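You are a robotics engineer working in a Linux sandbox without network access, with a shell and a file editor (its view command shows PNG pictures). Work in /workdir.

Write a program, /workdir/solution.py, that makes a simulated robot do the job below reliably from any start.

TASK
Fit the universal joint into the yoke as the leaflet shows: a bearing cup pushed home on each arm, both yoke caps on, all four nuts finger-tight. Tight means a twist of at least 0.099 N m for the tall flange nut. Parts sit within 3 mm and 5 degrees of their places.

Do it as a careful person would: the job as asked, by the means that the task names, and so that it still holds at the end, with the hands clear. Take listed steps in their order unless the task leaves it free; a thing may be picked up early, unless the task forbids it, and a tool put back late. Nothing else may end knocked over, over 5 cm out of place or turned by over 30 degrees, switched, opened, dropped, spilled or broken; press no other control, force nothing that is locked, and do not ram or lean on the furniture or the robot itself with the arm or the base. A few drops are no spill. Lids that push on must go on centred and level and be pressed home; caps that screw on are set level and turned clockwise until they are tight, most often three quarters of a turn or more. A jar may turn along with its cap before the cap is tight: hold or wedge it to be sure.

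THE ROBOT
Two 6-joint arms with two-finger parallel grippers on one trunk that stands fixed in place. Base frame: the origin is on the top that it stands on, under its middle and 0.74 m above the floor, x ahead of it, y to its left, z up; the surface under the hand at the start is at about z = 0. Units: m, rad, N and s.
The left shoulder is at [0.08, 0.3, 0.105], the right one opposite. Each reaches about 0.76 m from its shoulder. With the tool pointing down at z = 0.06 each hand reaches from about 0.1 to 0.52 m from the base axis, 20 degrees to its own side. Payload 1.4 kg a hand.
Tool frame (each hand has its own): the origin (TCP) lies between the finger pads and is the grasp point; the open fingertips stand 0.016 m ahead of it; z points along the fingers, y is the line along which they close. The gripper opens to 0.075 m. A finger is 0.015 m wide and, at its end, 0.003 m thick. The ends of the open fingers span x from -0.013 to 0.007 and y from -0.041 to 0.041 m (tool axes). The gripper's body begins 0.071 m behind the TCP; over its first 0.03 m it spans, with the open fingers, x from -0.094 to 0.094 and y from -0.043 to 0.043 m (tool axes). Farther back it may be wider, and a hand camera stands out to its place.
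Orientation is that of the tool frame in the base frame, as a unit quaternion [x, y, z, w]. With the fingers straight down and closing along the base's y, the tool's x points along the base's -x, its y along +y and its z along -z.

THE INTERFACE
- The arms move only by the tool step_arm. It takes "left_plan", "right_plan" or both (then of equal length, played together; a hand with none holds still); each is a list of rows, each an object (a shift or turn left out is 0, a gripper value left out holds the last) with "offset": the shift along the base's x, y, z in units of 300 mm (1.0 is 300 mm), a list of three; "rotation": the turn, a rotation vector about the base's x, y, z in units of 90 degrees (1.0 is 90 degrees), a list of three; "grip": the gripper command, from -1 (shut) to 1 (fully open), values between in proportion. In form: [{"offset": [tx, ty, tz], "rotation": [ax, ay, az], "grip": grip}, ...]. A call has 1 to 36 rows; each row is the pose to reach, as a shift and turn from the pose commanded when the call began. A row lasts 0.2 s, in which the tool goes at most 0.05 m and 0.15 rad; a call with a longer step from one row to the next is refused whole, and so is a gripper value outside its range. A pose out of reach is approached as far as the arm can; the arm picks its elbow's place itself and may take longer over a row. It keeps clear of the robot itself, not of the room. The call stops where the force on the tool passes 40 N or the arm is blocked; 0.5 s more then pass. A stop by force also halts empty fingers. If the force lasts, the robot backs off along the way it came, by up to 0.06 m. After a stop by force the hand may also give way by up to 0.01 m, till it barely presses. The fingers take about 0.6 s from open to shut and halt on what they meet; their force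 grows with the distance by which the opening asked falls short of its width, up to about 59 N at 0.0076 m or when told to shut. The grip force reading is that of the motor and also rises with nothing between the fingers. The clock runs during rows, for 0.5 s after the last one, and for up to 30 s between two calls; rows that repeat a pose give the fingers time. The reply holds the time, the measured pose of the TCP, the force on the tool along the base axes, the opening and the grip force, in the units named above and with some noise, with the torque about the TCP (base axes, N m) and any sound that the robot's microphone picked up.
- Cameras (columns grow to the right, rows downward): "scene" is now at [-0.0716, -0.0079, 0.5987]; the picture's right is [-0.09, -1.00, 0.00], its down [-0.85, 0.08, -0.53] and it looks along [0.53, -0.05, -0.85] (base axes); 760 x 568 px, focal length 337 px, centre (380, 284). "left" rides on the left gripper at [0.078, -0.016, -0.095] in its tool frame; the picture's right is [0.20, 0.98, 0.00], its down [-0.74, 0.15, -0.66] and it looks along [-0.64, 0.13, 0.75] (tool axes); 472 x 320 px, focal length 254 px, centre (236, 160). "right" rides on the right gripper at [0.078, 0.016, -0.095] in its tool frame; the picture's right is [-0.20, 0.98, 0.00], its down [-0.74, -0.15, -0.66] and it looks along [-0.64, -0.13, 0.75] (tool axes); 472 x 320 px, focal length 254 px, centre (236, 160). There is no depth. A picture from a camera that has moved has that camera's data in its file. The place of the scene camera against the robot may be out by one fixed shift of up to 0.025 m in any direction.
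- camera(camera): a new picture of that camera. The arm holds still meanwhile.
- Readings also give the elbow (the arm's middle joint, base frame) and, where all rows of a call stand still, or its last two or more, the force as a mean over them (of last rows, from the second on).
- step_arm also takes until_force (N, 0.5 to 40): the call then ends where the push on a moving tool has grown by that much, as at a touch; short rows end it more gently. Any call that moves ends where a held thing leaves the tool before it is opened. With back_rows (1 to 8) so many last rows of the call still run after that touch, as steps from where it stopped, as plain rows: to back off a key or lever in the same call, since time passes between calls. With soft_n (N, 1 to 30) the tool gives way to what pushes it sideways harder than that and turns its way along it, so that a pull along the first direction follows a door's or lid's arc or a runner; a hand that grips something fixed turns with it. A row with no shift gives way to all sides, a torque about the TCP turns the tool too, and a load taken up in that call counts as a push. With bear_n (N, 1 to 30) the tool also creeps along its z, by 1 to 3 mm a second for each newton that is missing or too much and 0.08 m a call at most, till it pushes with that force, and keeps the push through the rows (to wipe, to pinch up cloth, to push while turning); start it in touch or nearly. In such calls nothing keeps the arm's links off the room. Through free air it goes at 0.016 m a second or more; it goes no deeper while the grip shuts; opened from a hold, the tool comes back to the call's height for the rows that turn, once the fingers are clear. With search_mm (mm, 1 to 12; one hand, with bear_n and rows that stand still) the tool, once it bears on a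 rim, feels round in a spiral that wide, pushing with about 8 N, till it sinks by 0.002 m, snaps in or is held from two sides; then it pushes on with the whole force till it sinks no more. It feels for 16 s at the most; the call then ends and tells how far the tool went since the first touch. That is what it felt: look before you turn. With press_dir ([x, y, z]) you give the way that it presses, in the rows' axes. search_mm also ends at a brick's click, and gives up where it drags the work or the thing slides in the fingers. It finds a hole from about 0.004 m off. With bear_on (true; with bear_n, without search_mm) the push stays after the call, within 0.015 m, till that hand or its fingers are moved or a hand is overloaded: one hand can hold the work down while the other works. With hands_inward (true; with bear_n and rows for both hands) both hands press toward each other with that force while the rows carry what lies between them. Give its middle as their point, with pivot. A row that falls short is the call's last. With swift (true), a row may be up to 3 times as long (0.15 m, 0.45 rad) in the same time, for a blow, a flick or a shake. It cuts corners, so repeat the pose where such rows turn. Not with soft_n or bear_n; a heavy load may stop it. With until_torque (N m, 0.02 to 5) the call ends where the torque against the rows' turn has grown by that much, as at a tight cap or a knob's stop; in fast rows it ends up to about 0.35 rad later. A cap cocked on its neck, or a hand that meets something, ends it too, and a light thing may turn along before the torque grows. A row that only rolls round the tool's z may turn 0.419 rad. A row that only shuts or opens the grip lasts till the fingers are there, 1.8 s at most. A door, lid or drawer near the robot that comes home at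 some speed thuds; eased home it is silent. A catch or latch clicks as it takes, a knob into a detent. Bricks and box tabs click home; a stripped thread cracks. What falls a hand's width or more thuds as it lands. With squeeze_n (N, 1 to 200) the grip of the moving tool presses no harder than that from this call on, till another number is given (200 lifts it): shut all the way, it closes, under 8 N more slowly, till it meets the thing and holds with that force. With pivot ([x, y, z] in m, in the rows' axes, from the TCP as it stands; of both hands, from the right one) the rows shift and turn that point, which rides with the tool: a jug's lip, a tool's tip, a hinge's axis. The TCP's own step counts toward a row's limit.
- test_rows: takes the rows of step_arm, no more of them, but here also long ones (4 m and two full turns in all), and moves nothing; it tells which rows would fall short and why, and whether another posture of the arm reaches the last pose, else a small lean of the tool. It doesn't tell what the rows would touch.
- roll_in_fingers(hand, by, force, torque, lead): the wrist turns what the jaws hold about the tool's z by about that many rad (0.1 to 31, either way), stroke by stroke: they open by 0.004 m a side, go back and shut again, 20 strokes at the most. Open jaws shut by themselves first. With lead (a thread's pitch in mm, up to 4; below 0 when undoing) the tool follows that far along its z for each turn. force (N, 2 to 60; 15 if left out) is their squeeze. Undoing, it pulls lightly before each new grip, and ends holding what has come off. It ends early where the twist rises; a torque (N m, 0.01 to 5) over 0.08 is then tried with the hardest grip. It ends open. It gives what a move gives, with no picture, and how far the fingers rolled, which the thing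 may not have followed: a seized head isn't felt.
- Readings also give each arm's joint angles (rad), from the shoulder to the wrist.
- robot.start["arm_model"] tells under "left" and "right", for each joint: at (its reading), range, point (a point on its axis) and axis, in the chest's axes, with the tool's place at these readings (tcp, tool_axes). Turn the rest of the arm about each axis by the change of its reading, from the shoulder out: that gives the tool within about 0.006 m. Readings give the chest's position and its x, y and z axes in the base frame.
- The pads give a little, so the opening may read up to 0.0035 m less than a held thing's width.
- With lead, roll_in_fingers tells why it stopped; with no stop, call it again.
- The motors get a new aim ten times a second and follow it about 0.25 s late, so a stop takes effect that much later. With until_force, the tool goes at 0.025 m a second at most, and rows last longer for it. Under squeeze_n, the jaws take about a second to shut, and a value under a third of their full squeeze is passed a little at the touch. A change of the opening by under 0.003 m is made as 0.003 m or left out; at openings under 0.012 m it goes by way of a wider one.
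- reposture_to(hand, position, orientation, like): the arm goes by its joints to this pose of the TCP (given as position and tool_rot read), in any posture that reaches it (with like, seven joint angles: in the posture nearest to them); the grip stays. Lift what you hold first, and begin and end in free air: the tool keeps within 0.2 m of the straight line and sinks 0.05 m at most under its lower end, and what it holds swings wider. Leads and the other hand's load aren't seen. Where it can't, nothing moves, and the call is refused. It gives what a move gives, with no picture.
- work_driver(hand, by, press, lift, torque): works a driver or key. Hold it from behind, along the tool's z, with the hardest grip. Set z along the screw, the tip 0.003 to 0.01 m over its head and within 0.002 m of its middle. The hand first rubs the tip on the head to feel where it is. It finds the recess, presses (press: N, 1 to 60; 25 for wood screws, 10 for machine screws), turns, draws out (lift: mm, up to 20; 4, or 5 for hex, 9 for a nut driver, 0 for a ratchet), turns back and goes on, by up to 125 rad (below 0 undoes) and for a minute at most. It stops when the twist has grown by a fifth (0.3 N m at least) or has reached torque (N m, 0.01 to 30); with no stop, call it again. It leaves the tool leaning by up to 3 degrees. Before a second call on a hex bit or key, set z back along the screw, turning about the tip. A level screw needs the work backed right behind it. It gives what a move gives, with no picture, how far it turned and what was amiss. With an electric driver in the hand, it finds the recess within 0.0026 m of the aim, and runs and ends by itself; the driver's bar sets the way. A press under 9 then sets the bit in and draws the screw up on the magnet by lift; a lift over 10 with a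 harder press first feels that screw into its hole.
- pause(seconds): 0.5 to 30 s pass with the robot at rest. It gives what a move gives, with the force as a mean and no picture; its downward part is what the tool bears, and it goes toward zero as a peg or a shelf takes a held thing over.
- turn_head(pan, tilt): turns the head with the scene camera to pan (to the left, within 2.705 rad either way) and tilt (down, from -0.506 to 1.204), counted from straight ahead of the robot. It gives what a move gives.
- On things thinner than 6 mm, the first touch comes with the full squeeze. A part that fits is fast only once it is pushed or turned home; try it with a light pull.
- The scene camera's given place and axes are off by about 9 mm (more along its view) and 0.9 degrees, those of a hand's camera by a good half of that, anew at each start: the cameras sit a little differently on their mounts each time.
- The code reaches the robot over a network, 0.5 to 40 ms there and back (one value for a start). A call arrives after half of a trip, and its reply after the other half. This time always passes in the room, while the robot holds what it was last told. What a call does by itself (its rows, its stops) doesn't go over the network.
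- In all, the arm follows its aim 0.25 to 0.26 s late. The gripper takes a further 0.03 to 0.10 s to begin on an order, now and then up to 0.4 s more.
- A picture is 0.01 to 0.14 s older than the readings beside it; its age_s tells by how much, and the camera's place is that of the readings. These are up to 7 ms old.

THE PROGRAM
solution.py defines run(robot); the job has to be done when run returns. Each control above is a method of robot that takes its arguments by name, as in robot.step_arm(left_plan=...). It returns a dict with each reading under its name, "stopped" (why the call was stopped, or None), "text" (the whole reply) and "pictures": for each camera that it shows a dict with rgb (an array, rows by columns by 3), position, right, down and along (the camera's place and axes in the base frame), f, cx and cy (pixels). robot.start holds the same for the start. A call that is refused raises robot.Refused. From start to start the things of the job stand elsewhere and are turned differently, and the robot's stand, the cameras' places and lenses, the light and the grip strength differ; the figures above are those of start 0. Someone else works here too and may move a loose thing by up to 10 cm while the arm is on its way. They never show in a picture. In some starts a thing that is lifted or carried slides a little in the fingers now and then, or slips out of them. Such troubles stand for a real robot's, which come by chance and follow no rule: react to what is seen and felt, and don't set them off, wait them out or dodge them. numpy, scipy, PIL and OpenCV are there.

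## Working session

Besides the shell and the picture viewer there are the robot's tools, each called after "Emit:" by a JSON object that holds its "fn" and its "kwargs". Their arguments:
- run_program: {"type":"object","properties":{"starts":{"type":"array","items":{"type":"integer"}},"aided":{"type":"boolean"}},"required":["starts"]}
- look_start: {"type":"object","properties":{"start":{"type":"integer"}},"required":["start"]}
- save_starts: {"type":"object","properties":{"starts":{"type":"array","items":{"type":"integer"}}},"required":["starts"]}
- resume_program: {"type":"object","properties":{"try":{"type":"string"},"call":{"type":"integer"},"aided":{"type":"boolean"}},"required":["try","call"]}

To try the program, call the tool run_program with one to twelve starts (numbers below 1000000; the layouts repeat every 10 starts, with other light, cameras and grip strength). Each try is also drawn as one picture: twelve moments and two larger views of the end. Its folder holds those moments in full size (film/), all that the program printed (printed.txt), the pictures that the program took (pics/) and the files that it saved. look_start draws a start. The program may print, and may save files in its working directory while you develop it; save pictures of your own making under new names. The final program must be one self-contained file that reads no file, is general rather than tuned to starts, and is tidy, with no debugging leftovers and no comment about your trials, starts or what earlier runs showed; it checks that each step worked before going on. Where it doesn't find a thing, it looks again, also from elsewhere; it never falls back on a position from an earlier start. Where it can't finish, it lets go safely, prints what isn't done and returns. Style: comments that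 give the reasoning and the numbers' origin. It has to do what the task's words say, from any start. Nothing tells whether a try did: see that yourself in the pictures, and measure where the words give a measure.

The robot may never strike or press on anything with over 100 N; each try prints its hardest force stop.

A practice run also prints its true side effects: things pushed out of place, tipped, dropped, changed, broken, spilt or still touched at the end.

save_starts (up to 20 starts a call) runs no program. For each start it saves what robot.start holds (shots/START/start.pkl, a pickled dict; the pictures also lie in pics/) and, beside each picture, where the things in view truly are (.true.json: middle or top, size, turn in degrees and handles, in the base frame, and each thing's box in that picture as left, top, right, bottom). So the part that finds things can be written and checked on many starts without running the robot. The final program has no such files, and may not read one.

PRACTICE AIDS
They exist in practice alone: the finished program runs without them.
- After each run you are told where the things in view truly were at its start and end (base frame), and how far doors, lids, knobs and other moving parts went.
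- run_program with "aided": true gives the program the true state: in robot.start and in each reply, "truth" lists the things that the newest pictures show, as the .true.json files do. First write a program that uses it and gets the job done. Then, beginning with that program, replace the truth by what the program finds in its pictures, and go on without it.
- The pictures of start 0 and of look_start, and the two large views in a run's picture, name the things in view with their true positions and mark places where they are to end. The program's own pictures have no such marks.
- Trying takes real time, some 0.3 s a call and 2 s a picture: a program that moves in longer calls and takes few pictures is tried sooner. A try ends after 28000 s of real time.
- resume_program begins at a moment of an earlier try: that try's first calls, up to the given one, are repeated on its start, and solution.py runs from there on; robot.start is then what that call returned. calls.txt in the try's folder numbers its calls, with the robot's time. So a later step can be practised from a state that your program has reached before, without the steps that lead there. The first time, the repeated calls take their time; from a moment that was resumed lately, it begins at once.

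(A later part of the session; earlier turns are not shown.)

```bash
cd /workdir; ls; wc -l src/*.py; cat src/job.py
```

```text
__pycache__
old
pics
runs
shots
solution.py
src
start0
tools
v
   308 src/arm.py
   277 src/bench.py
   145 src/dbg.py
    28 src/draw.py
   190 src/geo.py
   472 src/job.py
   120 src/kinds.py
   183 src/parts.py
   288 src/plan.py
   192 src/scout.py
   239 src/vision.py
  2442 total


# ---------------------------------------------------------------- the job

NUT_HOME = 91.5 * MM        # the height of a nut's middle when it is down on the cap
NEARLY_HOME = NUT_HOME + 3 * MM     # pictures give that height to 1.5 mm; a crossed thread would jam 6 mm up
PITCH = 1.25 * MM           # of the M8 studs
TIGHT = 0.15                # N m at which a stroke stops: half as much again as the task asks
ROUND_NUT = 0.022           # an opening that leaves 4 mm beside its corners
OVER_NUT = pose(0.014 * EZ)     # from a grip on a nut to where the tips are 6 mm above it


def plan_of_work(yoke):
    """The leaflet's steps: the spider, the cups in the saddles, the free cups, the caps, the nuts crosswise."""
    centre, circling, sideways = yoke @ AXIS, [1.5 * EX, 1.5 * EY], [2.7 * EY, 0 * EZ]
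    yield Goal("the spider", SPIDERS, centre, EZ, lead=15, catch=2, shorts=[0], sway=circling)
    for k, arm in zip((0, 2, 1, 3), ("first saddle", "second saddle", "first free arm", "second free arm")):
        seat = centre @ spin(k * 90 * DEG * EZ) @ lying_at(32.3 * MM * EX, math.pi)
        catch, shorts = (8, [0, 3, 6]) if k % 2 else (11, [0, 3, 6, 9])
        yield Goal(f"the cup of the {arm}", CUPS, seat, -EX, lead=20, catch=catch, shorts=shorts, sway=sideways)
    for side, name in ((1, "first"), (-1, "second")):
        seat = centre @ lying_at(np.array([side * STUD_X, 0, CAP_HEIGHT / 2]) * MM, math.pi / 2)
        yield Goal(f"the {name} cap", CAPS, seat, EZ, lead=35, catch=12, shorts=[0, 3, 6], sway=circling)
    for a, b, name in ((1, 1, "first"), (-1, -1, "second"), (1, -1, "third"), (-1, 1, "fourth")):
        seat = yoke @ pose(np.array([a * STUD_X, b * STUD_Y, STUD_TOP + 2]) * MM)      # where its thread takes
        yield Goal(f"the {name} nut", NUTS, seat, EZ, lead=8, catch=2.5, shorts=[0], sway=circling)


def in_pads(planned, place):
    """Between the pads a part can only slide and turn in their plane."""
    return nudged(planned, gap(planned, place) * [1, 0, 1, 0, 1, 0])


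def apart(A, B, lever):
    """How far two poses differ, with a turn counted at the end of a lever."""
    return size(gap(A, B) * [1, 1, 1, lever, lever, lever])


class Fitter(Scout):
    """Brings the parts to their places."""

    def __init__(self, robot):
        super().__init__(robot)
        self.goals, self.steps, self.goal, self.planner = [], [], None, None
        self.hint = None        # near where the next part is to be looked for
        self.taken = None       # the pose in the hand that the held part was meant to have
        self.misfits = 0        # how often it would not go in

    # ---- measuring

    @property
    def seat(self):
        """A cup's place follows the spider, which has a millimetre of play; in a saddle it follows half way."""
        goal, spider = self.goal, self.goals[0]
        if goal.kind is not CUPS:
            return goal.seat
        on_arm = spider.thing.place @ inverse(spider.seat) @ goal.seat
        in_saddle = abs(goal.seat[:3, 0] @ self.bench.yoke[:3, 0]) > 0.5
        place = goal.seat[:3, 3] + (on_arm - goal.seat)[:3, 3] * [1, 1, 0] * (0.5 if in_saddle else 1.0) + 0.3 * MM * EZ
        return pose(place, goal.seat[:3, :3] if in_saddle else lying_at(place, heading(on_arm[:3, 0]))[:3, :3])

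    @property
    def way_out(self):
        return self.seat[:3, :3] @ self.goal.way_out

    def standing_out(self, place):
        return float((place - self.seat)[:3, 3] @ self.way_out)

    def follow_spider(self, picture):
        spider = self.goals[0]
        if self.goal.kind is CUPS and picture.tied:
            match = picture.fit(single(SPIDER), spider.thing.place, spider.seat, belief([1, 1, 0.3], [0.5, 0.5, 3]),
                                self.bench.assembly(spider.thing) + self.carried(picture))
            if match.share > 0.45 and match.count > 50:
                spider.thing.place = match.place

    def measure(self, picture, distances):
        """The pose of a part that is on its way in, about so far from its seat; None if it isn't there."""
        goal, seat, along = self.goal, self.seat, np.abs(self.goal.way_out)
        pieces, others = single(goal.kind.shape), self.bench.assembly(goal.thing)
        firmness = belief(0.7 + 3 * along, 2 + 10 * along * (goal.kind is NUTS), seat[:3, :3])
        turns = (-20, 0, 20) if goal.kind is NUTS else (0,)
        starts = [seat @ pose(goal.way_out * distance) @ spin(angle * DEG * EZ) for distance in distances for angle in turns]
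        matches = [picture.fit(pieces, start, start, firmness, others, reaches=(3, 2, 2))
                   for _, start in picture.search(pieces, starts, 2, others)[:3]]
        match = max(matches, key=lambda one: one.share, default=None)
        if match is None or match.count < 30:
            return None
        score = picture.slide(picture.template(pieces, match.place, others), 0)[0]
        merit = match.share - picture.shows_through(goal.kind.shape, match.place, others) + 2 * score
        return match.place if merit > 0.45 else None

    def check(self):
        """Look where the part truly is; gives how far it stands out. One that is not there is to be found anew."""
        goal, point, self.visits = self.goal, self.seat[:3, 3], []
        lowest = NUT_HOME - point[2] if goal.kind is NUTS else 0
        for _ in range(4):
            picture = self.visit(point + 0.012 * EZ, goal.thing, self.way_out)
            if picture is None or not picture.tied:
                continue
            self.follow_spider(picture)
            place = self.measure(picture, np.arange(lowest, goal.lead, 1.5 * MM))
            if place is not None:
                goal.thing.place = place
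                return self.standing_out(place)
        self.bench.fitted.remove(goal.thing)
        goal.thing, goal.pushes = None, 0
        self.lose_track(point)
        raise Trouble(f"{goal.name} is not in its place")

    def lose_track(self, point):
        self.hint = point * [1, 1, 0]
        self.bench.loose = [thing for thing in self.bench.loose if size((thing.place[:3, 3] - point)[:2]) > 0.02]
        self.bench.forget(point, 0.14)      # someone may have moved it by 0.1 m

    def confirm(self, picture, thing):
        """From over a part it shows best which way round it lies."""
        seen = self.bench.identify(picture, thing.place[:3, 3])
        if seen is None or size((seen.place - thing.place)[:2, 3]) > 0.015:
            return
        if seen.kind is not thing.kind or min(apart(thing.place, seen.place @ S, 0.03) for S in seen.kind.symmetries) > 0.025:
            self.bench.loose.remove(thing)
            self.bench.enter(seen)
            raise Trouble(f"the {thing.kind.name} does not lie as it seemed to")

    def relocate(self, picture, thing, place, radius):
        """A loose part's pose as this picture has it, if it lies within so many metres of where it seemed to."""
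        merit, match = self.bench.locate(picture, thing.kind, place, radius, spread=0.7 * radius / MM, tries=3)
        if merit < 0.85:
            self.lose_track(thing.place[:3, 3])
            self.bench.chart(picture)
            raise Trouble(f"the {thing.kind.name} is no longer where it was")
        thing.place = settled(match.place, thing.place)
        return match.place

    def watch(self):
        """A picture with a part in the hand: is it still there, and has it slid?"""
        hand, held = self.busy, self.held
        picture = self.look(hand)
        if hand.width < 0.006:
            self.note_loss(picture.tool @ held.place)
            raise Trouble(f"the {held.kind.name} has slipped out of the fingers")
        pieces, others, axes = single(held.kind.shape), self.bench.assembly(), picture.tool[:3, :3]
        expected, firmness = picture.tool @ in_pads(self.taken, held.place), belief([1.5, 0.3, 1.5], [0.7, 1.5, 0.7], axes)
        match = picture.fit(pieces, expected, expected, firmness, others)
        if match.share < 0.7:
            starts = [nudged(expected, np.r_[axes[:, 2] * z, axes[:, 1] * angle * DEG])
                      for z in (-0.004, 0, 0.004, 0.008) for angle in range(-60, 61, 10)]
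            for _, start in picture.search(pieces, starts, 10, others, level=False)[:4]:
                start = picture.tool @ in_pads(self.taken, inverse(picture.tool) @ start)
                other = picture.fit(pieces, start, start, firmness, others)
                match = other if other.share > match.share + 0.08 else match
        if match.share > 0.3:
            held.place = inverse(picture.tool) @ match.place
        self.follow_spider(picture)
        return picture

    def note_loss(self, place):
        """A part that is lost close to its seat may have stayed in it."""
        kind, self.held = self.held.kind, None
        offset = (place - self.seat)[:3, 3]
        if size(np.cross(offset, self.way_out)) < 0.006 and size(offset) < self.goal.lead + 0.012:
            self.goal.thing = Thing(kind, self.seat)
            self.bench.fitted.append(self.goal.thing)
        else:
            self.lose_track(place[:3, 3])

    # ---- taking

    def withdraw(self, hand, distance=0.025):
        """Out along the fingers as far as the arm lets it, and a little up."""
        place = hand.chain.tool(hand.aimed())
        for share in (1, 0.5):
            away = pose(0.003 * EZ) @ place @ pose(-share * distance * EZ)
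            if hand.margin(hand.chain.solve(away)) > 0:
                hand.glide(away, pressing=True, rest=1)
                return

    def pick(self):
        thing = self.find(self.goal.kind, self.hint)
        choice = self.planner.pick(thing)
        hand, planned = choice.hand, thing.place
        if not np.isfinite(choice.cost):
            self.lose_track(thing.place[:3, 3])
            raise Trouble(f"there is no way to take the {thing.kind.name}")
        if not hand.calibrated:
            self.planner = None
            return self.calibrate(hand)
        self.go(hand, HOVER @ thing.place @ choice.grasp, min(choice.width + SPARE, OPENING))
        picture = self.look(hand)
        self.confirm(picture, thing)
        place = self.relocate(picture, thing, planned, 0.02)
        if apart(planned, thing.place, 0.03) > 0.008:
            return self.bench.clear_round(thing)        # the grasp is to be chosen anew
        for height in (0.012, 0, 0, 0, 0, 0):
            if hand.glide(pose(height * EZ) @ place @ choice.grasp, pace=0.01):
                self.withdraw(hand)
                raise Trouble("the fingers met something")
            place = self.relocate(self.look(hand), thing, place, 0.004)
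            miss = (inverse(hand.place) @ place @ choice.grasp)[:3, 3]
            if size(miss * [1, 0.4, 1]) < 0.9 * MM:     # along y the pads centre the part
                break
        self.grip(hand, thing, choice.width)
        self.taken, self.misfits = inverse(choice.grasp), 0
        self.held = Thing(thing.kind, in_pads(self.taken, inverse(hand.place) @ place))
        self.bench.loose.remove(thing)
        hand.glide(HOVER @ hand.place, pace=0.008)

    def grip(self, hand, thing, width):
        """At 30 N the pads give by 0.3 to 1 mm. A wider reading means that they hold more, such as a cup's cradle."""
        hand.open_to(0, squeeze_n=30)
        if not -3.5 * MM < hand.width - width < (0 if thing.kind is CUPS else 2.2 * MM):
            hand.open_to(min(width + SPARE, OPENING))
            self.withdraw(hand)
            raise Trouble(f"the fingers did not close on the {thing.kind.name} as they should")
        if thing.kind is not NUTS:
            hand.open_to(0, squeeze_n=50)

    # ---- putting

    def let_go(self, spare):
        """The wrist is soft and would spring up, so first the part's weight is handed over to what it rests on."""
        hand = self.busy
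        hand.press(hand.place, -self.held.kind.weight * EZ)
        thing, self.held = Thing(self.held.kind, hand.place @ self.held.place), None
        hand.open_to(min(hand.width + spare + MM, OPENING))
        self.withdraw(hand)
        return thing

    def put(self, aside=False):
        """A part that twice would not go in is put down, to be looked at and taken anew."""
        self.watch()
        choice = self.planner.put(self.busy, inverse(self.held.place), self.busy.width + MM, aside or self.misfits > 1)
        if not np.isfinite(choice.cost):
            raise Trouble(f"there is no way to put the {self.held.kind.name} anywhere")
        (self.put_down if choice.short is None else self.insert)(choice)

    def has_slid(self, planned):
        return apart(planned, self.held.place, 0.025) > 0.003

    def put_down(self, choice):
        hand, planned = self.busy, self.held.place
        self.go(hand, HOVER @ choice.place @ inverse(planned))
        self.watch()
        if self.has_slid(planned):
            return
        lowest = carry(choice.place, self.held.kind.shape.corners)[:, 2].min()
        for height in (0.006, -1.5 * MM):       # a little into the bench, so that it is sure to be down
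            hand.glide(pose((height - lowest) * EZ) @ choice.place @ inverse(self.held.place), pace=0.008)
        thing = self.let_go(SPARE)
        thing.place = thing.kind.at_rest(thing.place)
        self.bench.enter(thing)
        self.hint = thing.place[:3, 3]

    def holding(self, choice, distance, aside):
        """The tool's pose with the part so far out of its seat, and a little aside."""
        return pose(self.way_out * distance + aside) @ self.seat @ choice.place @ inverse(self.held.place)

    def insert(self, choice):
        """Line the part up just outside its place and work it in. If it stays on a rim, try a millimetre aside."""
        goal, hand, planned = self.goal, self.busy, self.held.place
        self.go(hand, self.holding(choice, goal.lead + 0.008, 0))
        for aside in np.vstack([np.zeros(3), circle((0, 0, 0), self.way_out, MM, 4, arc=(-135, 225))]) + 0.7 * MM * EZ:
            if not self.line_up(choice, aside, planned):
                return
            if self.work_in(choice, aside) < goal.catch:
                goal.thing = self.let_go(SLACK)
                goal.thing.place = goal.thing.place @ inverse(choice.place)
                return self.bench.fitted.append(goal.thing)
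            hand.glide(self.holding(choice, goal.lead + 0.007, aside), pace=0.008, pressing=True)
        self.misfits += 1
        raise Trouble(f"{goal.name} does not go in")

    def line_up(self, choice, aside, planned):
        """By sight, and along the way in, so that the joints' friction acts as it will later. False if the part slid."""
        tied = self.watch().tied
        for distance in (0.004, 0.002, 0, 0, 0):
            if self.has_slid(planned):
                return False
            self.busy.glide(self.holding(choice, self.goal.lead + distance, aside), pace=0.008)
            picture = self.watch()
            tied |= picture.tied
            miss = gap(picture.tool @ self.held.place, self.holding(choice, self.goal.lead, aside) @ self.held.place)
            if distance == 0 and size(np.cross(miss[:3], self.way_out)) < 0.7 * MM and size(np.cross(miss[3:], self.way_out)) < 1.5 * DEG:
                break
        if not tied:
            self.misfits += 1
            raise Trouble("the yoke does not show from here")
        return True

    def work_in(self, choice, aside):
        """Sway the part in, step by step; gives how far it then stands out.

        The wrist yields 2 to 5 mm to a newton, so where the part lags, some force is added.
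        """
        goal, out, force = self.goal, self.goal.lead, 0
        for step in range(8):
            target = out - MM if force else max(out - max(6.5 * MM, goal.lead - out), choice.short - 2 * MM)
            sway = goal.sway @ self.seat[:3, :3].T * (1 + force / 8)
            ending = self.busy.press(self.holding(choice, target, aside), -force * self.way_out, sway, pressing=step > 0)
            before, out = out, self.standing_out(self.watch().tool @ self.held.place)
            stuck = before - out < MM if force else out - target > 2.5 * MM
            if ending or out < choice.short + 1.2 * MM or (stuck and (out < goal.catch or force == 4)):
                break
            force += 2 * stuck
        return out

    # ---- bringing home

    def push(self, force):
        """Push the part in with the tips of the shut fingers."""
        goal, out = self.goal, self.way_out
        face = self.seat @ pose(goal.way_out * (goal.kind.shape.corners @ goal.way_out).max(),
                                turn(np.cross(goal.way_out, EX) * math.pi / 2))
        back = pose(out * (max(self.standing_out(goal.thing.place), 0) + 0.005))
        ends = face @ PUSHES.poses
        best = cheapest(Choice(cost + 0.5 * (hand is not self.busy) + 2 * (not hand.calibrated), hand, place=end)
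                        for hand in self.hands
                        for cost, end in zip(self.room.risk(hand, np.array([ends, back @ ends]), 0.0, goal.thing).max(0), ends))
        hand = best.hand
        if not np.isfinite(best.cost):
            raise Trouble(f"the fingers can't get behind {goal.name}")
        if not hand.calibrated:
            return self.calibrate(hand)
        self.go(hand, pose(out * 0.004) @ back @ best.place, 0.0)
        self.look(hand)
        hand.glide(back @ best.place)
        if not hand.glide(best.place, pace=0.003, rest=0, pressing=True):
            hand.press(best.place, -out * force)
        hand.glide(back @ best.place, pace=0.005, rest=0, pressing=True)
        goal.pushes += 1
        goal.thing.place = self.seat

    def stroke(self, hand):
        """The cost, the start and the length (rad) of the longest clear clockwise stroke from a grip on two flats."""
        nut, upright = self.goal.thing, pose((FINGER_SKIN[0, 2] - 1.7 * MM) * EZ, hanging(0))   # the tips 1.7 mm below its middle
        angles = np.arange(-12, 36) * 15 * DEG
        tools = np.array([nut.place @ spin(-angle * EZ) @ upright for angle in angles])
        risks = self.room.risk(hand, np.array([tools, OVER_NUT @ tools]), ROUND_NUT, nut).max(0)
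        return cheapest(Choice(0.3 * risks[first:last + 1].max() + 6 / (last - first), hand, place=tools[first],
                               short=angles[last] - angles[first])
                        for first in range(0, 24, 4) for last in range(first + 3, first + 16))

    def note_nut(self, place):
        """On its stud a nut has only a height and a yaw."""
        self.goal.thing.place = lying_at([*self.goal.seat[:2, 3], place[2, 3]], heading(place[:3, 0]))

    def poise(self, hand):
        """Turn the open fingers back above the nut, and look how it stands. Gives the next stroke."""
        nut, stroke = self.goal.thing, self.stroke(hand)
        if np.isfinite(stroke.cost):
            hand.run([hand.chain.solve(OVER_NUT @ stroke.place)] * 3, swift=True)
            match = self.look(hand).fit(single(NUT), nut.place, nut.place, belief([0.7, 0.7, 1.5], [1, 1, 10]), self.bench.assembly(nut))
            if match.share > 0.4:
                self.note_nut(match.place)
            stroke = self.stroke(hand)
        if not np.isfinite(stroke.cost):
            raise Trouble(f"there is no room to turn {self.goal.name}")
        return stroke

    def turn_nut(self, hand, stroke):
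        """One stroke, from above the nut to above it. Gives how far it went, and whether the torque stopped it."""
        nut, turned, ending = self.goal.thing, 0.0, None
        hand.glide(OVER_NUT @ stroke.place, stroke.place, pace=0.007)
        if size((hand.place - stroke.place)[:3, 3]) < 3.5 * MM:     # else a finger stands on the nut
            hand.open_to(0, squeeze_n=30)
        if 11.5 * MM < hand.width < 15.5 * MM:                      # 13 mm over the flats, 15 over the corners
            sinking, before = 0.8 * MM + stroke.short / (2 * math.pi) * PITCH, hand.joints[5]
            path = [hand.chain.solve(nudged(stroke.place, -share * np.r_[sinking * EZ, stroke.short * EZ]))
                    for share in (0.25, 0.5, 0.75, 1, 1)]
            ending = hand.run(path, pressing=True, until_torque=TIGHT, swift=bool(nut.place[2, 3] > NEARLY_HOME))
            turned = abs(hand.joints[5] - before)
            self.note_nut(nudged(nut.place, -turned * np.r_[PITCH / (2 * math.pi) * EZ, EZ]))
        hand.open_to(ROUND_NUT)
        hand.run([hand.chain.solve(OVER_NUT @ hand.chain.tool(hand.aimed()))] * 2, pressing=True)
        return turned, "torque" in (ending or "")

    def screw(self):
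        """Turn the nut down stroke by stroke. It is tight when it is down and twice refuses the torque."""
        goal, nut = self.goal, self.goal.thing
        self.note_nut(nut.place)
        stroke = min(map(self.stroke, self.hands), key=lambda stroke: stroke.cost + (not stroke.hand.calibrated))
        hand, due, refusals, misses = stroke.hand, nut.place[2, 3], 0, 0
        if not np.isfinite(stroke.cost):
            raise Trouble(f"no hand can turn {goal.name}")
        if not hand.calibrated:
            return self.calibrate(hand)
        self.go(hand, OVER_NUT @ stroke.place, ROUND_NUT)
        stroke = self.poise(hand)
        while refusals < 2:
            if nut.place[2, 3] - due > 3 * MM or misses > 3:
                raise Trouble(f"{goal.name} does not follow the fingers")
            turned, refused = self.turn_nut(hand, stroke)
            refusals = refusals + 1 if refused and turned < 12 * DEG else int(refused)
            due, misses = due - turned / (2 * math.pi) * PITCH, misses + (turned < 30 * DEG and not refused)
            stroke = self.poise(hand)
        if nut.place[2, 3] > NEARLY_HOME:
            raise Trouble(f"{goal.name} jams before it is down")
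        self.settle(lying_at([*goal.seat[:2, 3], NUT_HOME], heading(nut.place[:3, 0])))

    def settle(self, place):
        self.goal.thing.place, self.goal.done = place, True
        self.bench.firm.append(self.goal.thing)

    def finish(self):
        goal, out = self.goal, self.check()
        if goal.kind is NUTS:
            self.screw()
        elif out < 1.5 * MM and goal.kind is CAPS:
            self.settle(goal.seat)
        elif out < 1.5 * MM and (goal.pushes or goal.kind is SPIDERS):
            goal.done = True
        elif goal.pushes < 5:
            self.push(8 + 4 * goal.pushes)
        else:
            raise DeadEnd(f"{goal.name} does not go home")

    # ---- the whole

    def achieve(self, goal):
        """Each step goes by what is in the hand and in the yoke, so after a trouble the work goes on from there."""
        self.goal, self.planner, self.hint, self.room.failures = goal, None, self.bench.yoke[:3, 3], []
        goal.done, troubles = False, 0
        for _ in range(70):
            try:
                if goal.thing:
                    self.finish()
                else:
                    self.planner = self.planner or Planner(self.room, goal, self.seat)
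                    (self.put if self.held else self.pick)()
                if goal.done:
                    return
            except Trouble as trouble:
                print(f"Working on {goal.name}: {trouble}.")
                troubles, self.planner = troubles + 1, None
                if troubles > 15:
                    break
                if self.errand:
                    self.room.failures.append(self.errand)
        raise DeadEnd(f"{goal.name} takes too many steps")

    def work(self):
        """Work on one cup may shift another, so they are looked at again before the caps hide them, and at the end."""
        if self.bench is None:
            self.survey()
            self.goals = list(plan_of_work(self.bench.yoke))
            self.steps = self.goals[:5] + self.goals[1:4] + self.goals[5:] + self.goals[3:5]
        while self.steps:
            self.achieve(self.steps[0])
            self.steps.pop(0)

    def leave(self):
        """Put down what is in the hand, and get the hands clear."""
        for _ in range(6):
            try:
                if not self.held:
                    return self.park()
                self.planner = Planner(self.room, self.goal, self.seat)
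                self.put(aside=True)
            except Trouble as trouble:
                print(f"Clearing up: {trouble}.")


def run(robot):
    fitter = Fitter(robot)
    try:
        fitter.work()
    except (Trouble, DeadEnd) as trouble:
        print(f"Stopped: {trouble}.")
    fitter.leave()
    missing = [goal.name for goal in fitter.goals if not goal.done] if fitter.goals else ["all of it"]
    print("Not done: " + ", ".join(missing) + "." if missing else "The joint is fitted and the nuts are tight.")
```

```bash
cd /workdir; cat src/geo.py src/parts.py
```

```text
import copy
import itertools
import math

import cv2
import numpy as np
from scipy import ndimage
from scipy.optimize import least_squares
from scipy.sparse.csgraph import dijkstra
from scipy.spatial import ConvexHull
from scipy.spatial.transform import Rotation

MM = 0.001
DEG = math.pi / 180
EX, EY, EZ = np.eye(3)


# ---------------------------------------------------------------- poses (4 x 4)

def turn(vector):
    return Rotation.from_rotvec(np.array(vector, float)).as_matrix()


def turn_vector(matrix):
    return Rotation.from_matrix(matrix).as_rotvec()


def pose(place=(0, 0, 0), axes=None):
    T = np.eye(4)
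    T[:3, 3] = place
    if axes is not None:
        T[:3, :3] = axes
    return T


def spin(vector):
    return pose(axes=turn(vector))


def lying_at(place, yaw):
    return pose(place, turn(yaw * EZ))


def inverse(T):
    return pose(-T[:3, :3].T @ T[:3, 3], T[:3, :3].T)


def carry(T, points):
    return np.asarray(points, float) @ T[:3, :3].T + T[:3, 3]


def carry_each(poses, points):
    return np.asarray(points, float) @ poses[..., :3, :3].swapaxes(-1, -2) + poses[..., None, :3, 3]


def gap(A, B):
    """Shift and turn (six numbers, outer axes) that take pose A to pose B."""
    return np.r_[B[:3, 3] - A[:3, 3], turn_vector(B[:3, :3] @ A[:3, :3].T)]


def nudged(T, step):
    """The pose whose gap from T is step."""
    return pose(T[:3, 3] + step[:3], turn(step[3:]) @ T[:3, :3])


def size(vector):
    return float(np.linalg.norm(vector))


def unit(vectors):
    vectors = np.asarray(vectors, float)
    return vectors / (np.linalg.norm(vectors, axis=-1, keepdims=True) + 1e-12)


def wrap(angle, period=2 * math.pi):
    return (angle + period / 2) % period - period / 2


def heading(vector):
    return math.atan2(vector[1], vector[0])


def circle(centre, axis, radius, count, arc=(0, 360)):
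    """Points round an axis. Round a level axis the arc from 0 to 180 degrees is the lower half."""
    u = unit(np.cross(axis, EZ if abs(unit(axis)[2]) < 0.9 else EY))
    angles = (arc[0] + (np.arange(count)[:, None] + 0.5) / count * (arc[1] - arc[0])) * DEG
    return np.add(centre, radius * (np.cos(angles) * u + np.sin(angles) * np.cross(unit(axis), u)))


def grid(*axes):
    return np.array(list(itertools.product(*axes)), float)


def segment_distance(points, a, b):
    along = np.clip(((points - a) * (b - a)).sum(-1, keepdims=True) / (((b - a) ** 2).sum(-1, keepdims=True) + 1e-12), 0, 1)
    return np.linalg.norm(points - a - along * (b - a), axis=-1)


def belief(shift_mm, turn_deg, axes=np.eye(3)):
    """How firmly a pose is known (inverse covariance), from its spreads along and about the axes."""
    spreads = np.r_[np.ones(3) * shift_mm * MM, np.ones(3) * turn_deg * DEG]
    both = np.kron(np.eye(2), axes)
    return both @ np.diag(spreads ** -2.0) @ both.T


# ---------------------------------------------------------------- shapes

class Shape:
    """A part as a camera sees it: edges to look for, convex pieces that hide things. Given in mm."""

    def __init__(self):
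        self.points, self.tangents = np.zeros((0, 3)), np.zeros((0, 3))
        self.weights, self.radii = np.zeros(0), np.zeros(0)
        self.pieces = []        # the corners and the face planes of each
        self.planes, self.first_plane, self.corners = np.zeros((0, 4)), [], np.zeros((0, 3))
        self.reach = 0.0
        self.spots, self.spot_colours = np.zeros((0, 3)), []

    def _edge(self, points, tangents, weight, radius=0.0):
        count = len(points)
        self.points = np.vstack([self.points, np.asarray(points) * MM])
        self.tangents = np.vstack([self.tangents, np.broadcast_to(unit(tangents), (count, 3))])
        self.weights = np.r_[self.weights, np.full(count, weight)]
        self.radii = np.r_[self.radii, np.full(count, radius * MM)]

    def line(self, a, b, count, weight=1.0, radius=0.0):
        a, b = np.array(a, float), np.array(b, float)
        self._edge(a + np.outer((np.arange(count) + 0.7) / (count + 0.4), b - a), b - a, weight, radius)

    def ring(self, centre, axis, radius, count, weight=1.0, arc=(0, 360)):
        points = circle(centre, axis, radius, count, arc)
        self._edge(points, np.cross(axis, points - centre), weight)

    def flanks(self, a, b, radius, count, weight=1.0):
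        """The two outlines of a cylinder; they move round it with the eye."""
        for side in (1, -1):
            self.line(a, b, count, weight, side * radius)

    def paint(self, colour, spots):
        """Points of the surface that have a telling colour."""
        self.spots = np.vstack([self.spots, np.array(spots, float) * MM])
        self.spot_colours += [colour] * len(spots)

    def solid(self, corners):
        corners = np.array(corners, float) * MM
        planes = np.unique(ConvexHull(corners).equations.round(7), axis=0)
        self.pieces.append((corners, planes))
        self.first_plane.append(len(self.planes))
        self.planes, self.corners = np.vstack([self.planes, planes]), np.vstack([self.corners, corners])
        self.reach = np.linalg.norm(self.corners, axis=1).max()

    def block(self, xs, ys, zs):
        self.solid(grid(xs, ys, zs))

    def rod(self, a, b, radius, end_radius=None, sides=12):
        axis = np.subtract(b, a)
        self.solid(np.vstack([circle(a, axis, radius, sides), circle(b, axis, end_radius or radius, sides)]))

    def outline(self, eye):
        """Edge points as seen from the eye (in the part's frame)."""
        to_eye = eye - self.points
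        to_eye -= self.tangents * (to_eye * self.tangents).sum(1, keepdims=True)
        sine = np.clip(np.abs(self.radii) / (np.linalg.norm(to_eye, axis=1) + 1e-9), 0, 1)[:, None]
        to_eye, radii = unit(to_eye), self.radii[:, None]
        return self.points + radii * np.sqrt(1 - sine ** 2) * np.cross(self.tangents, to_eye) + np.abs(radii) * sine * to_eye

    def hides(self, eye, points, margin):
        """Which points are behind or in a piece, grown by the margin, as seen from the eye."""
        if not len(points):
            return np.zeros(0, bool)
        depth = (points @ self.planes[:, :3].T + self.planes[:, 3] - margin).astype(np.float32)
        slope = ((eye - points) @ self.planes[:, :3].T).astype(np.float32)
        with np.errstate(divide="ignore", invalid="ignore"):
            crossing = -depth / slope
        enter = np.maximum.reduceat(np.where(slope < 0, crossing, 0), self.first_plane, axis=1)
        leave = np.minimum.reduceat(np.where(slope >= 0, crossing, 1), self.first_plane, axis=1)
        return (np.maximum(enter, 0) < np.minimum(leave, 1)).any(1)

    def distance(self, points):
        """A lower bound of each point's distance from the part, below 0 inside it."""
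        points = np.ascontiguousarray(points.T, np.float32)
        nearest = np.full(points.shape[1], np.inf, np.float32)
        for corners, planes in self.pieces:
            low, high = (limit.astype(np.float32)[:, None] for limit in (corners.min(0), corners.max(0)))
            distance = np.sqrt((np.maximum(np.maximum(low - points, points - high), 0) ** 2).sum(0))
            close = np.flatnonzero(distance <= np.maximum(nearest, 0))       # only there do the faces matter
            faces = (planes[:, :3].astype(np.float32) @ points[:, close] + planes[:, 3:].astype(np.float32)).max(0)
            distance[close] = np.where(distance[close] > 0, np.maximum(distance[close], faces), faces)
            nearest = np.minimum(nearest, distance)
        return nearest


# The measures below (mm) are those of the kit and of the gripper, taken from close pictures.
# The yoke's frame: origin on the bench under its middle, x from saddle to saddle, z up.
AXIS_HEIGHT = 66        # top of the saddles, and the height of the seated spider's arms
STUD_X, STUD_Y, STUD_TOP = 33, 23, 97
PLATE_TOP, BOARD_TOP = 10, 8
ARM_END = 38.5          # half the spider's span
CUP_HALF, CUP_RADIUS, CUP_SEAL = 8.5, 13.5, 3.2
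CAP_HEIGHT, NUT_HEIGHT = 19, 13


def yoke_shape():
    s, top = Shape(), AXIS_HEIGHT
    s.block((-70, 70), (-52, 52), (0, PLATE_TOP))
    s.rod((0, 0, PLATE_TOP), (0, 0, 32), 24)
    s.block((-40.5, 40.5), (-32.5, 32.5), (32, 42))
    s.rod((0, 0, top - 15.7), (0, 0, top - 12.5), 22.6, sides=24)
    s.ring((0, 0, top - 12.5), EZ, 22.6, 48)
    s.ring((0, 0, top - 15.7), EZ, 22.6, 48)
    s.paint("yellow", np.vstack([circle((0, 0, top - 12.5), EZ, r, 12) for r in (8, 18)]))
    s.paint("blue", np.vstack([grid((-64, -48, 48, 64), (-20, 0, 20), [PLATE_TOP]),
                               grid((-36, -12, 12, 36), (-45, 45), [PLATE_TOP])]))
    for a in (1, -1):
        s.line((-69.7, a * 51.8, 8.6), (69.7, a * 51.8, 8.6), 24)
        s.line((a * 69.7, -51.8, 8.6), (a * 69.7, 51.8, 8.6), 18)
        s.line((-40, a * 32.7, 34), (40, a * 32.7, 34), 14, 0.4)
        s.line((a * 40.7, -32, 34), (a * 40.7, 32, 34), 12, 0.4)
        s.block((a * 25, a * 41), (-32.8, 32.8), (42, top - 14))
        for x in (25, 41):
            s.ring((a * x, 0, top), EX, 14, 14, arc=(10, 170))
        for b in (1, -1):
            foot, head = (a * STUD_X, b * STUD_Y, top), (a * STUD_X, b * STUD_Y, STUD_TOP - 1)
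            s.rod(foot, head, 4)
            s.flanks(foot, head, 4, 10)
            s.ring(foot, EZ, 4, 10)
            s.ring(head + EZ, EZ, 3, 10)
            s.paint("bright", np.linspace(foot, head, 5)[1:])
            pin = np.array([a * 14.55, b * 14.55, top - 12.5])
            s.rod(pin, pin + 9 * EZ, 2.6, sides=8)
            s.flanks(pin, pin + 5 * EZ, 2.6, 2, 0.5)
            s.rod((a * 56, b * 38, PLATE_TOP), (a * 56, b * 38, 15), 7.5, sides=8)
            s.ring((a * 56, b * 38, 11), EZ, 8.3, 14, 0.5)
            s.paint("bright", [(a * 56, b * 38, 15)])
            s.block((a * 25, a * 41), (b * 14, b * 32.8), (42, top))
            s.solid([(a * x, b * y, top - z) for x in (25, 41) for y, z in ((3, 14), (14, 14), (14, 4))])
            s.paint("brown", grid((a * 27, a * 39), (b * 16.5, b * 30), [top]))
            for x in (25, 41):
                s.line((a * x, b * 14, top), (a * x, b * 32.8, top), 6)
                s.line((a * x, b * 32.8, 42), (a * x, b * 32.8, top), 7)
            for y in (14, 32.8):
                s.line((a * 25, b * y, top), (a * 41, b * y, top), 5)
    return s


def spider_shape():
    s = Shape()
    s.rod(-9.5 * EZ, 9.5 * EZ, 17, sides=16)
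    for face in (EZ, -EZ):
        s.rod(9.5 * face, 12 * face, 17, 14.5, sides=16)
        s.ring(12 * face, EZ, 14.5, 28, 0.5)
        s.ring(9.5 * face, EZ, 17, 28)
        s.paint("dull", np.vstack([circle(12 * face, EZ, r, 8) for r in (5, 11)]))
    for arm in (EX, -EX, EY, -EY):
        s.rod(12 * arm, 24 * arm, 10)
        s.rod(24 * arm, (ARM_END - 1.6) * arm, 8)
        s.flanks(16 * arm, 24 * arm, 10, 3)
        s.flanks(24 * arm, (ARM_END - 1.6) * arm, 8, 5)
        s.ring(24 * arm, arm, 10, 16, 0.5)
        s.ring(24 * arm, arm, 8, 16)
        s.ring((ARM_END - 1.6) * arm, arm, 8, 14, 0.5)
        s.ring(ARM_END * arm, arm, 6.6, 14)
        s.paint("dull", circle(21 * arm, arm, 10, 8))
        s.paint("bright", np.vstack([circle(x * arm, arm, 8, 10) for x in (27, 33)]))
    return s


def cup_shape():
    """The mouth, with its black seal and its red inside, faces +x."""
    s, end, chamfer, seal = Shape(), CUP_HALF * EX, (1 - CUP_HALF) * EX, (CUP_HALF - CUP_SEAL) * EX
    s.rod(-end, chamfer, 12.75, CUP_RADIUS, sides=20)
    s.rod(chamfer, seal, CUP_RADIUS, sides=20)
    s.rod(seal, end, 13, sides=20)
    s.flanks(chamfer, seal, CUP_RADIUS, 7)
    for centre, radius in ((-end, 12.75), (chamfer, CUP_RADIUS), (seal, CUP_RADIUS), (end, 13)):
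        s.ring(centre, EX, radius, 36)
    s.paint("dark", np.vstack([circle((seal + end) / 2, EX, 13, 24), circle(end, EX, 11, 12)]))
    s.paint("red", circle(end, EX, 4.5, 10))
    s.paint("bright", np.vstack([circle(x * EX, EX, CUP_RADIUS, 12) for x in (-5, 2)]))
    return s


def cap_shape():
    """The origin lies in the middle of the block; the arch opens to -z."""
    s, h = Shape(), CAP_HEIGHT / 2
    s.block((-33, 33), (-8, 8), (14 - h, h))
    s.paint("dull", np.vstack([grid(np.linspace(-30, 30, 11), (-5, 5), [h]), grid((-29, -18, 18, 29), (-5, 5), [-h]),
                               grid((-29, -18, 18, 29), (-8, 8), (-5, 5))]))
    for a in (1, -1):
        s.block((a * 14, a * 33), (-8, 8), (-h, h))
        s.solid([(a * x, y, z - h) for y in (-8, 8) for x, z in ((3, 14), (14, 14), (14, 4))])
        s.line((-33, a * 7.9, h), (33, a * 7.9, h), 24)
        s.ring((0, a * 7.9, -h), EY, 14, 16, arc=(190, 350))
        for z in (-h, h):
            s.line((a * 33, -8, z), (a * 33, 8, z), 6)
            s.ring((a * STUD_Y, 0, z), EZ, 4.35, 16)
        for b in (1, -1):
            s.line((a * 33, b * 7.9, -h), (a * 33, b * 7.9, h), 6)
            s.line((a * 14, b * 7.9, -h), (a * 33, b * 7.9, -h), 6)
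    return s


def nut_shape():
    """The origin lies at half height; the flange is at -z and two flats face along y."""
    s, h = Shape(), NUT_HEIGHT / 2
    corners = [7.45 * np.array([math.cos(k * 60 * DEG), math.sin(k * 60 * DEG), 0]) for k in range(7)]
    s.rod(-h * EZ, (1 - h) * EZ, 8.2)
    s.solid([corner + z * EZ for corner in corners for z in (1 - h, h)])
    s.ring(h * EZ, EZ, 4, 20)
    s.ring(-h * EZ, EZ, 4, 20)
    s.ring((0.7 - h) * EZ, EZ, 8.2, 28)
    for a, b in zip(corners, corners[1:]):
        s.line(a + h * EZ, b + h * EZ, 4)
        s.line(a + (2 - h) * EZ, a + h * EZ, 4, 0.5)
        s.paint("grey", [(a + b) / 2 + z * EZ for z in (-1, 3)])
    for z in (-h, h):
        s.paint("grey", circle(z * EZ, EZ, 5.4, 12))
        s.paint("dull", circle(z * EZ, EZ, 1.8, 8))
    return s


# A finger's sections from the tip back: z, front x, back x, inner face's y, outer face's y.
FINGER_SECTIONS = ((14.8, 5.9, -4.8, 0.1, 2.8), (4.8, 6.1, -14.3, 0.1, 4.6), (-5.2, 6, -23, 0.4, 6.3),
                   (-18.2, 6.5, -34.7, 1.2, 9.4), (-33.2, 6.5, -48.4, 2.2, 16), (-49.2, 6.4, -62.6, 3.1, 22.6))


def finger_shape(side):
    """One finger in the tool's frame, as it stands when the gripper is shut."""
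    s = Shape()
    sections = [np.array([(front, side * inner, z), (front, side * outer, z), (back, side * inner, z),
                          (back, side * (0.4 * inner + 0.6 * outer), z)])
                for z, front, back, inner, outer in FINGER_SECTIONS]
    s.line(sections[0][0], sections[0][1], 2, 2)
    s.line(sections[0][0], sections[0][2], 4)
    for a, b in zip(sections, sections[1:]):
        s.solid(np.vstack([a, b]))
        s.line(a[1], b[1], 7)
        s.line(a[2], b[2], 7)
        s.paint("dull", [(a + b).mean(0) / 2 * [0, 1, 1] + 6.6 * EX])
    s.block((-94, 7), (side * 3, side * 25), (-72, -49))
    return s


def finger_skin():
    """Points on the finger at +y, close enough together that no stud fits between them.

    It is taken as a plain wedge, a little fuller than it looks.
    """
    points = []
    for z in (16, 12, 7, 1, -5, -11, -17, -24, -32, -40, -48):
        back, outer = np.interp(z, (-48, 12.5, 16), (-62, -7, -7)), np.interp(z, (-48, 16), (22, 2.6))
        points += list(np.linspace((7, outer, z), (back, outer, z), 2 + int((7 - back) / 7)))
        points += [(7, 0, z), (back, 0, z)]
    return np.array(points) * MM


def cradle_shape():
    """The rails that a cup lies between on the parts board, in the cup's frame; as wide as the open fingers."""
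    s = Shape()
    s.block((-13, 13), (-23, 23), (-22, -6.5))
    return s


def leaflet_shape():
    """The leaflet on its stand, as a wedge. It faces -y; the origin is under its middle."""
    s = Shape()
    s.solid([(x, y, z) for x in (-210, 210) for y, z in ((-96, 0), (40, 265), (60, 265), (96, 0))])
    return s


CRADLE, LEAFLET, FINGER_SKIN = cradle_shape(), leaflet_shape(), finger_skin()
YOKE, SPIDER, CUP, CAP, NUT = yoke_shape(), spider_shape(), cup_shape(), cap_shape(), nut_shape()
FINGERS = {side: finger_shape(side) for side in (1, -1)}
```

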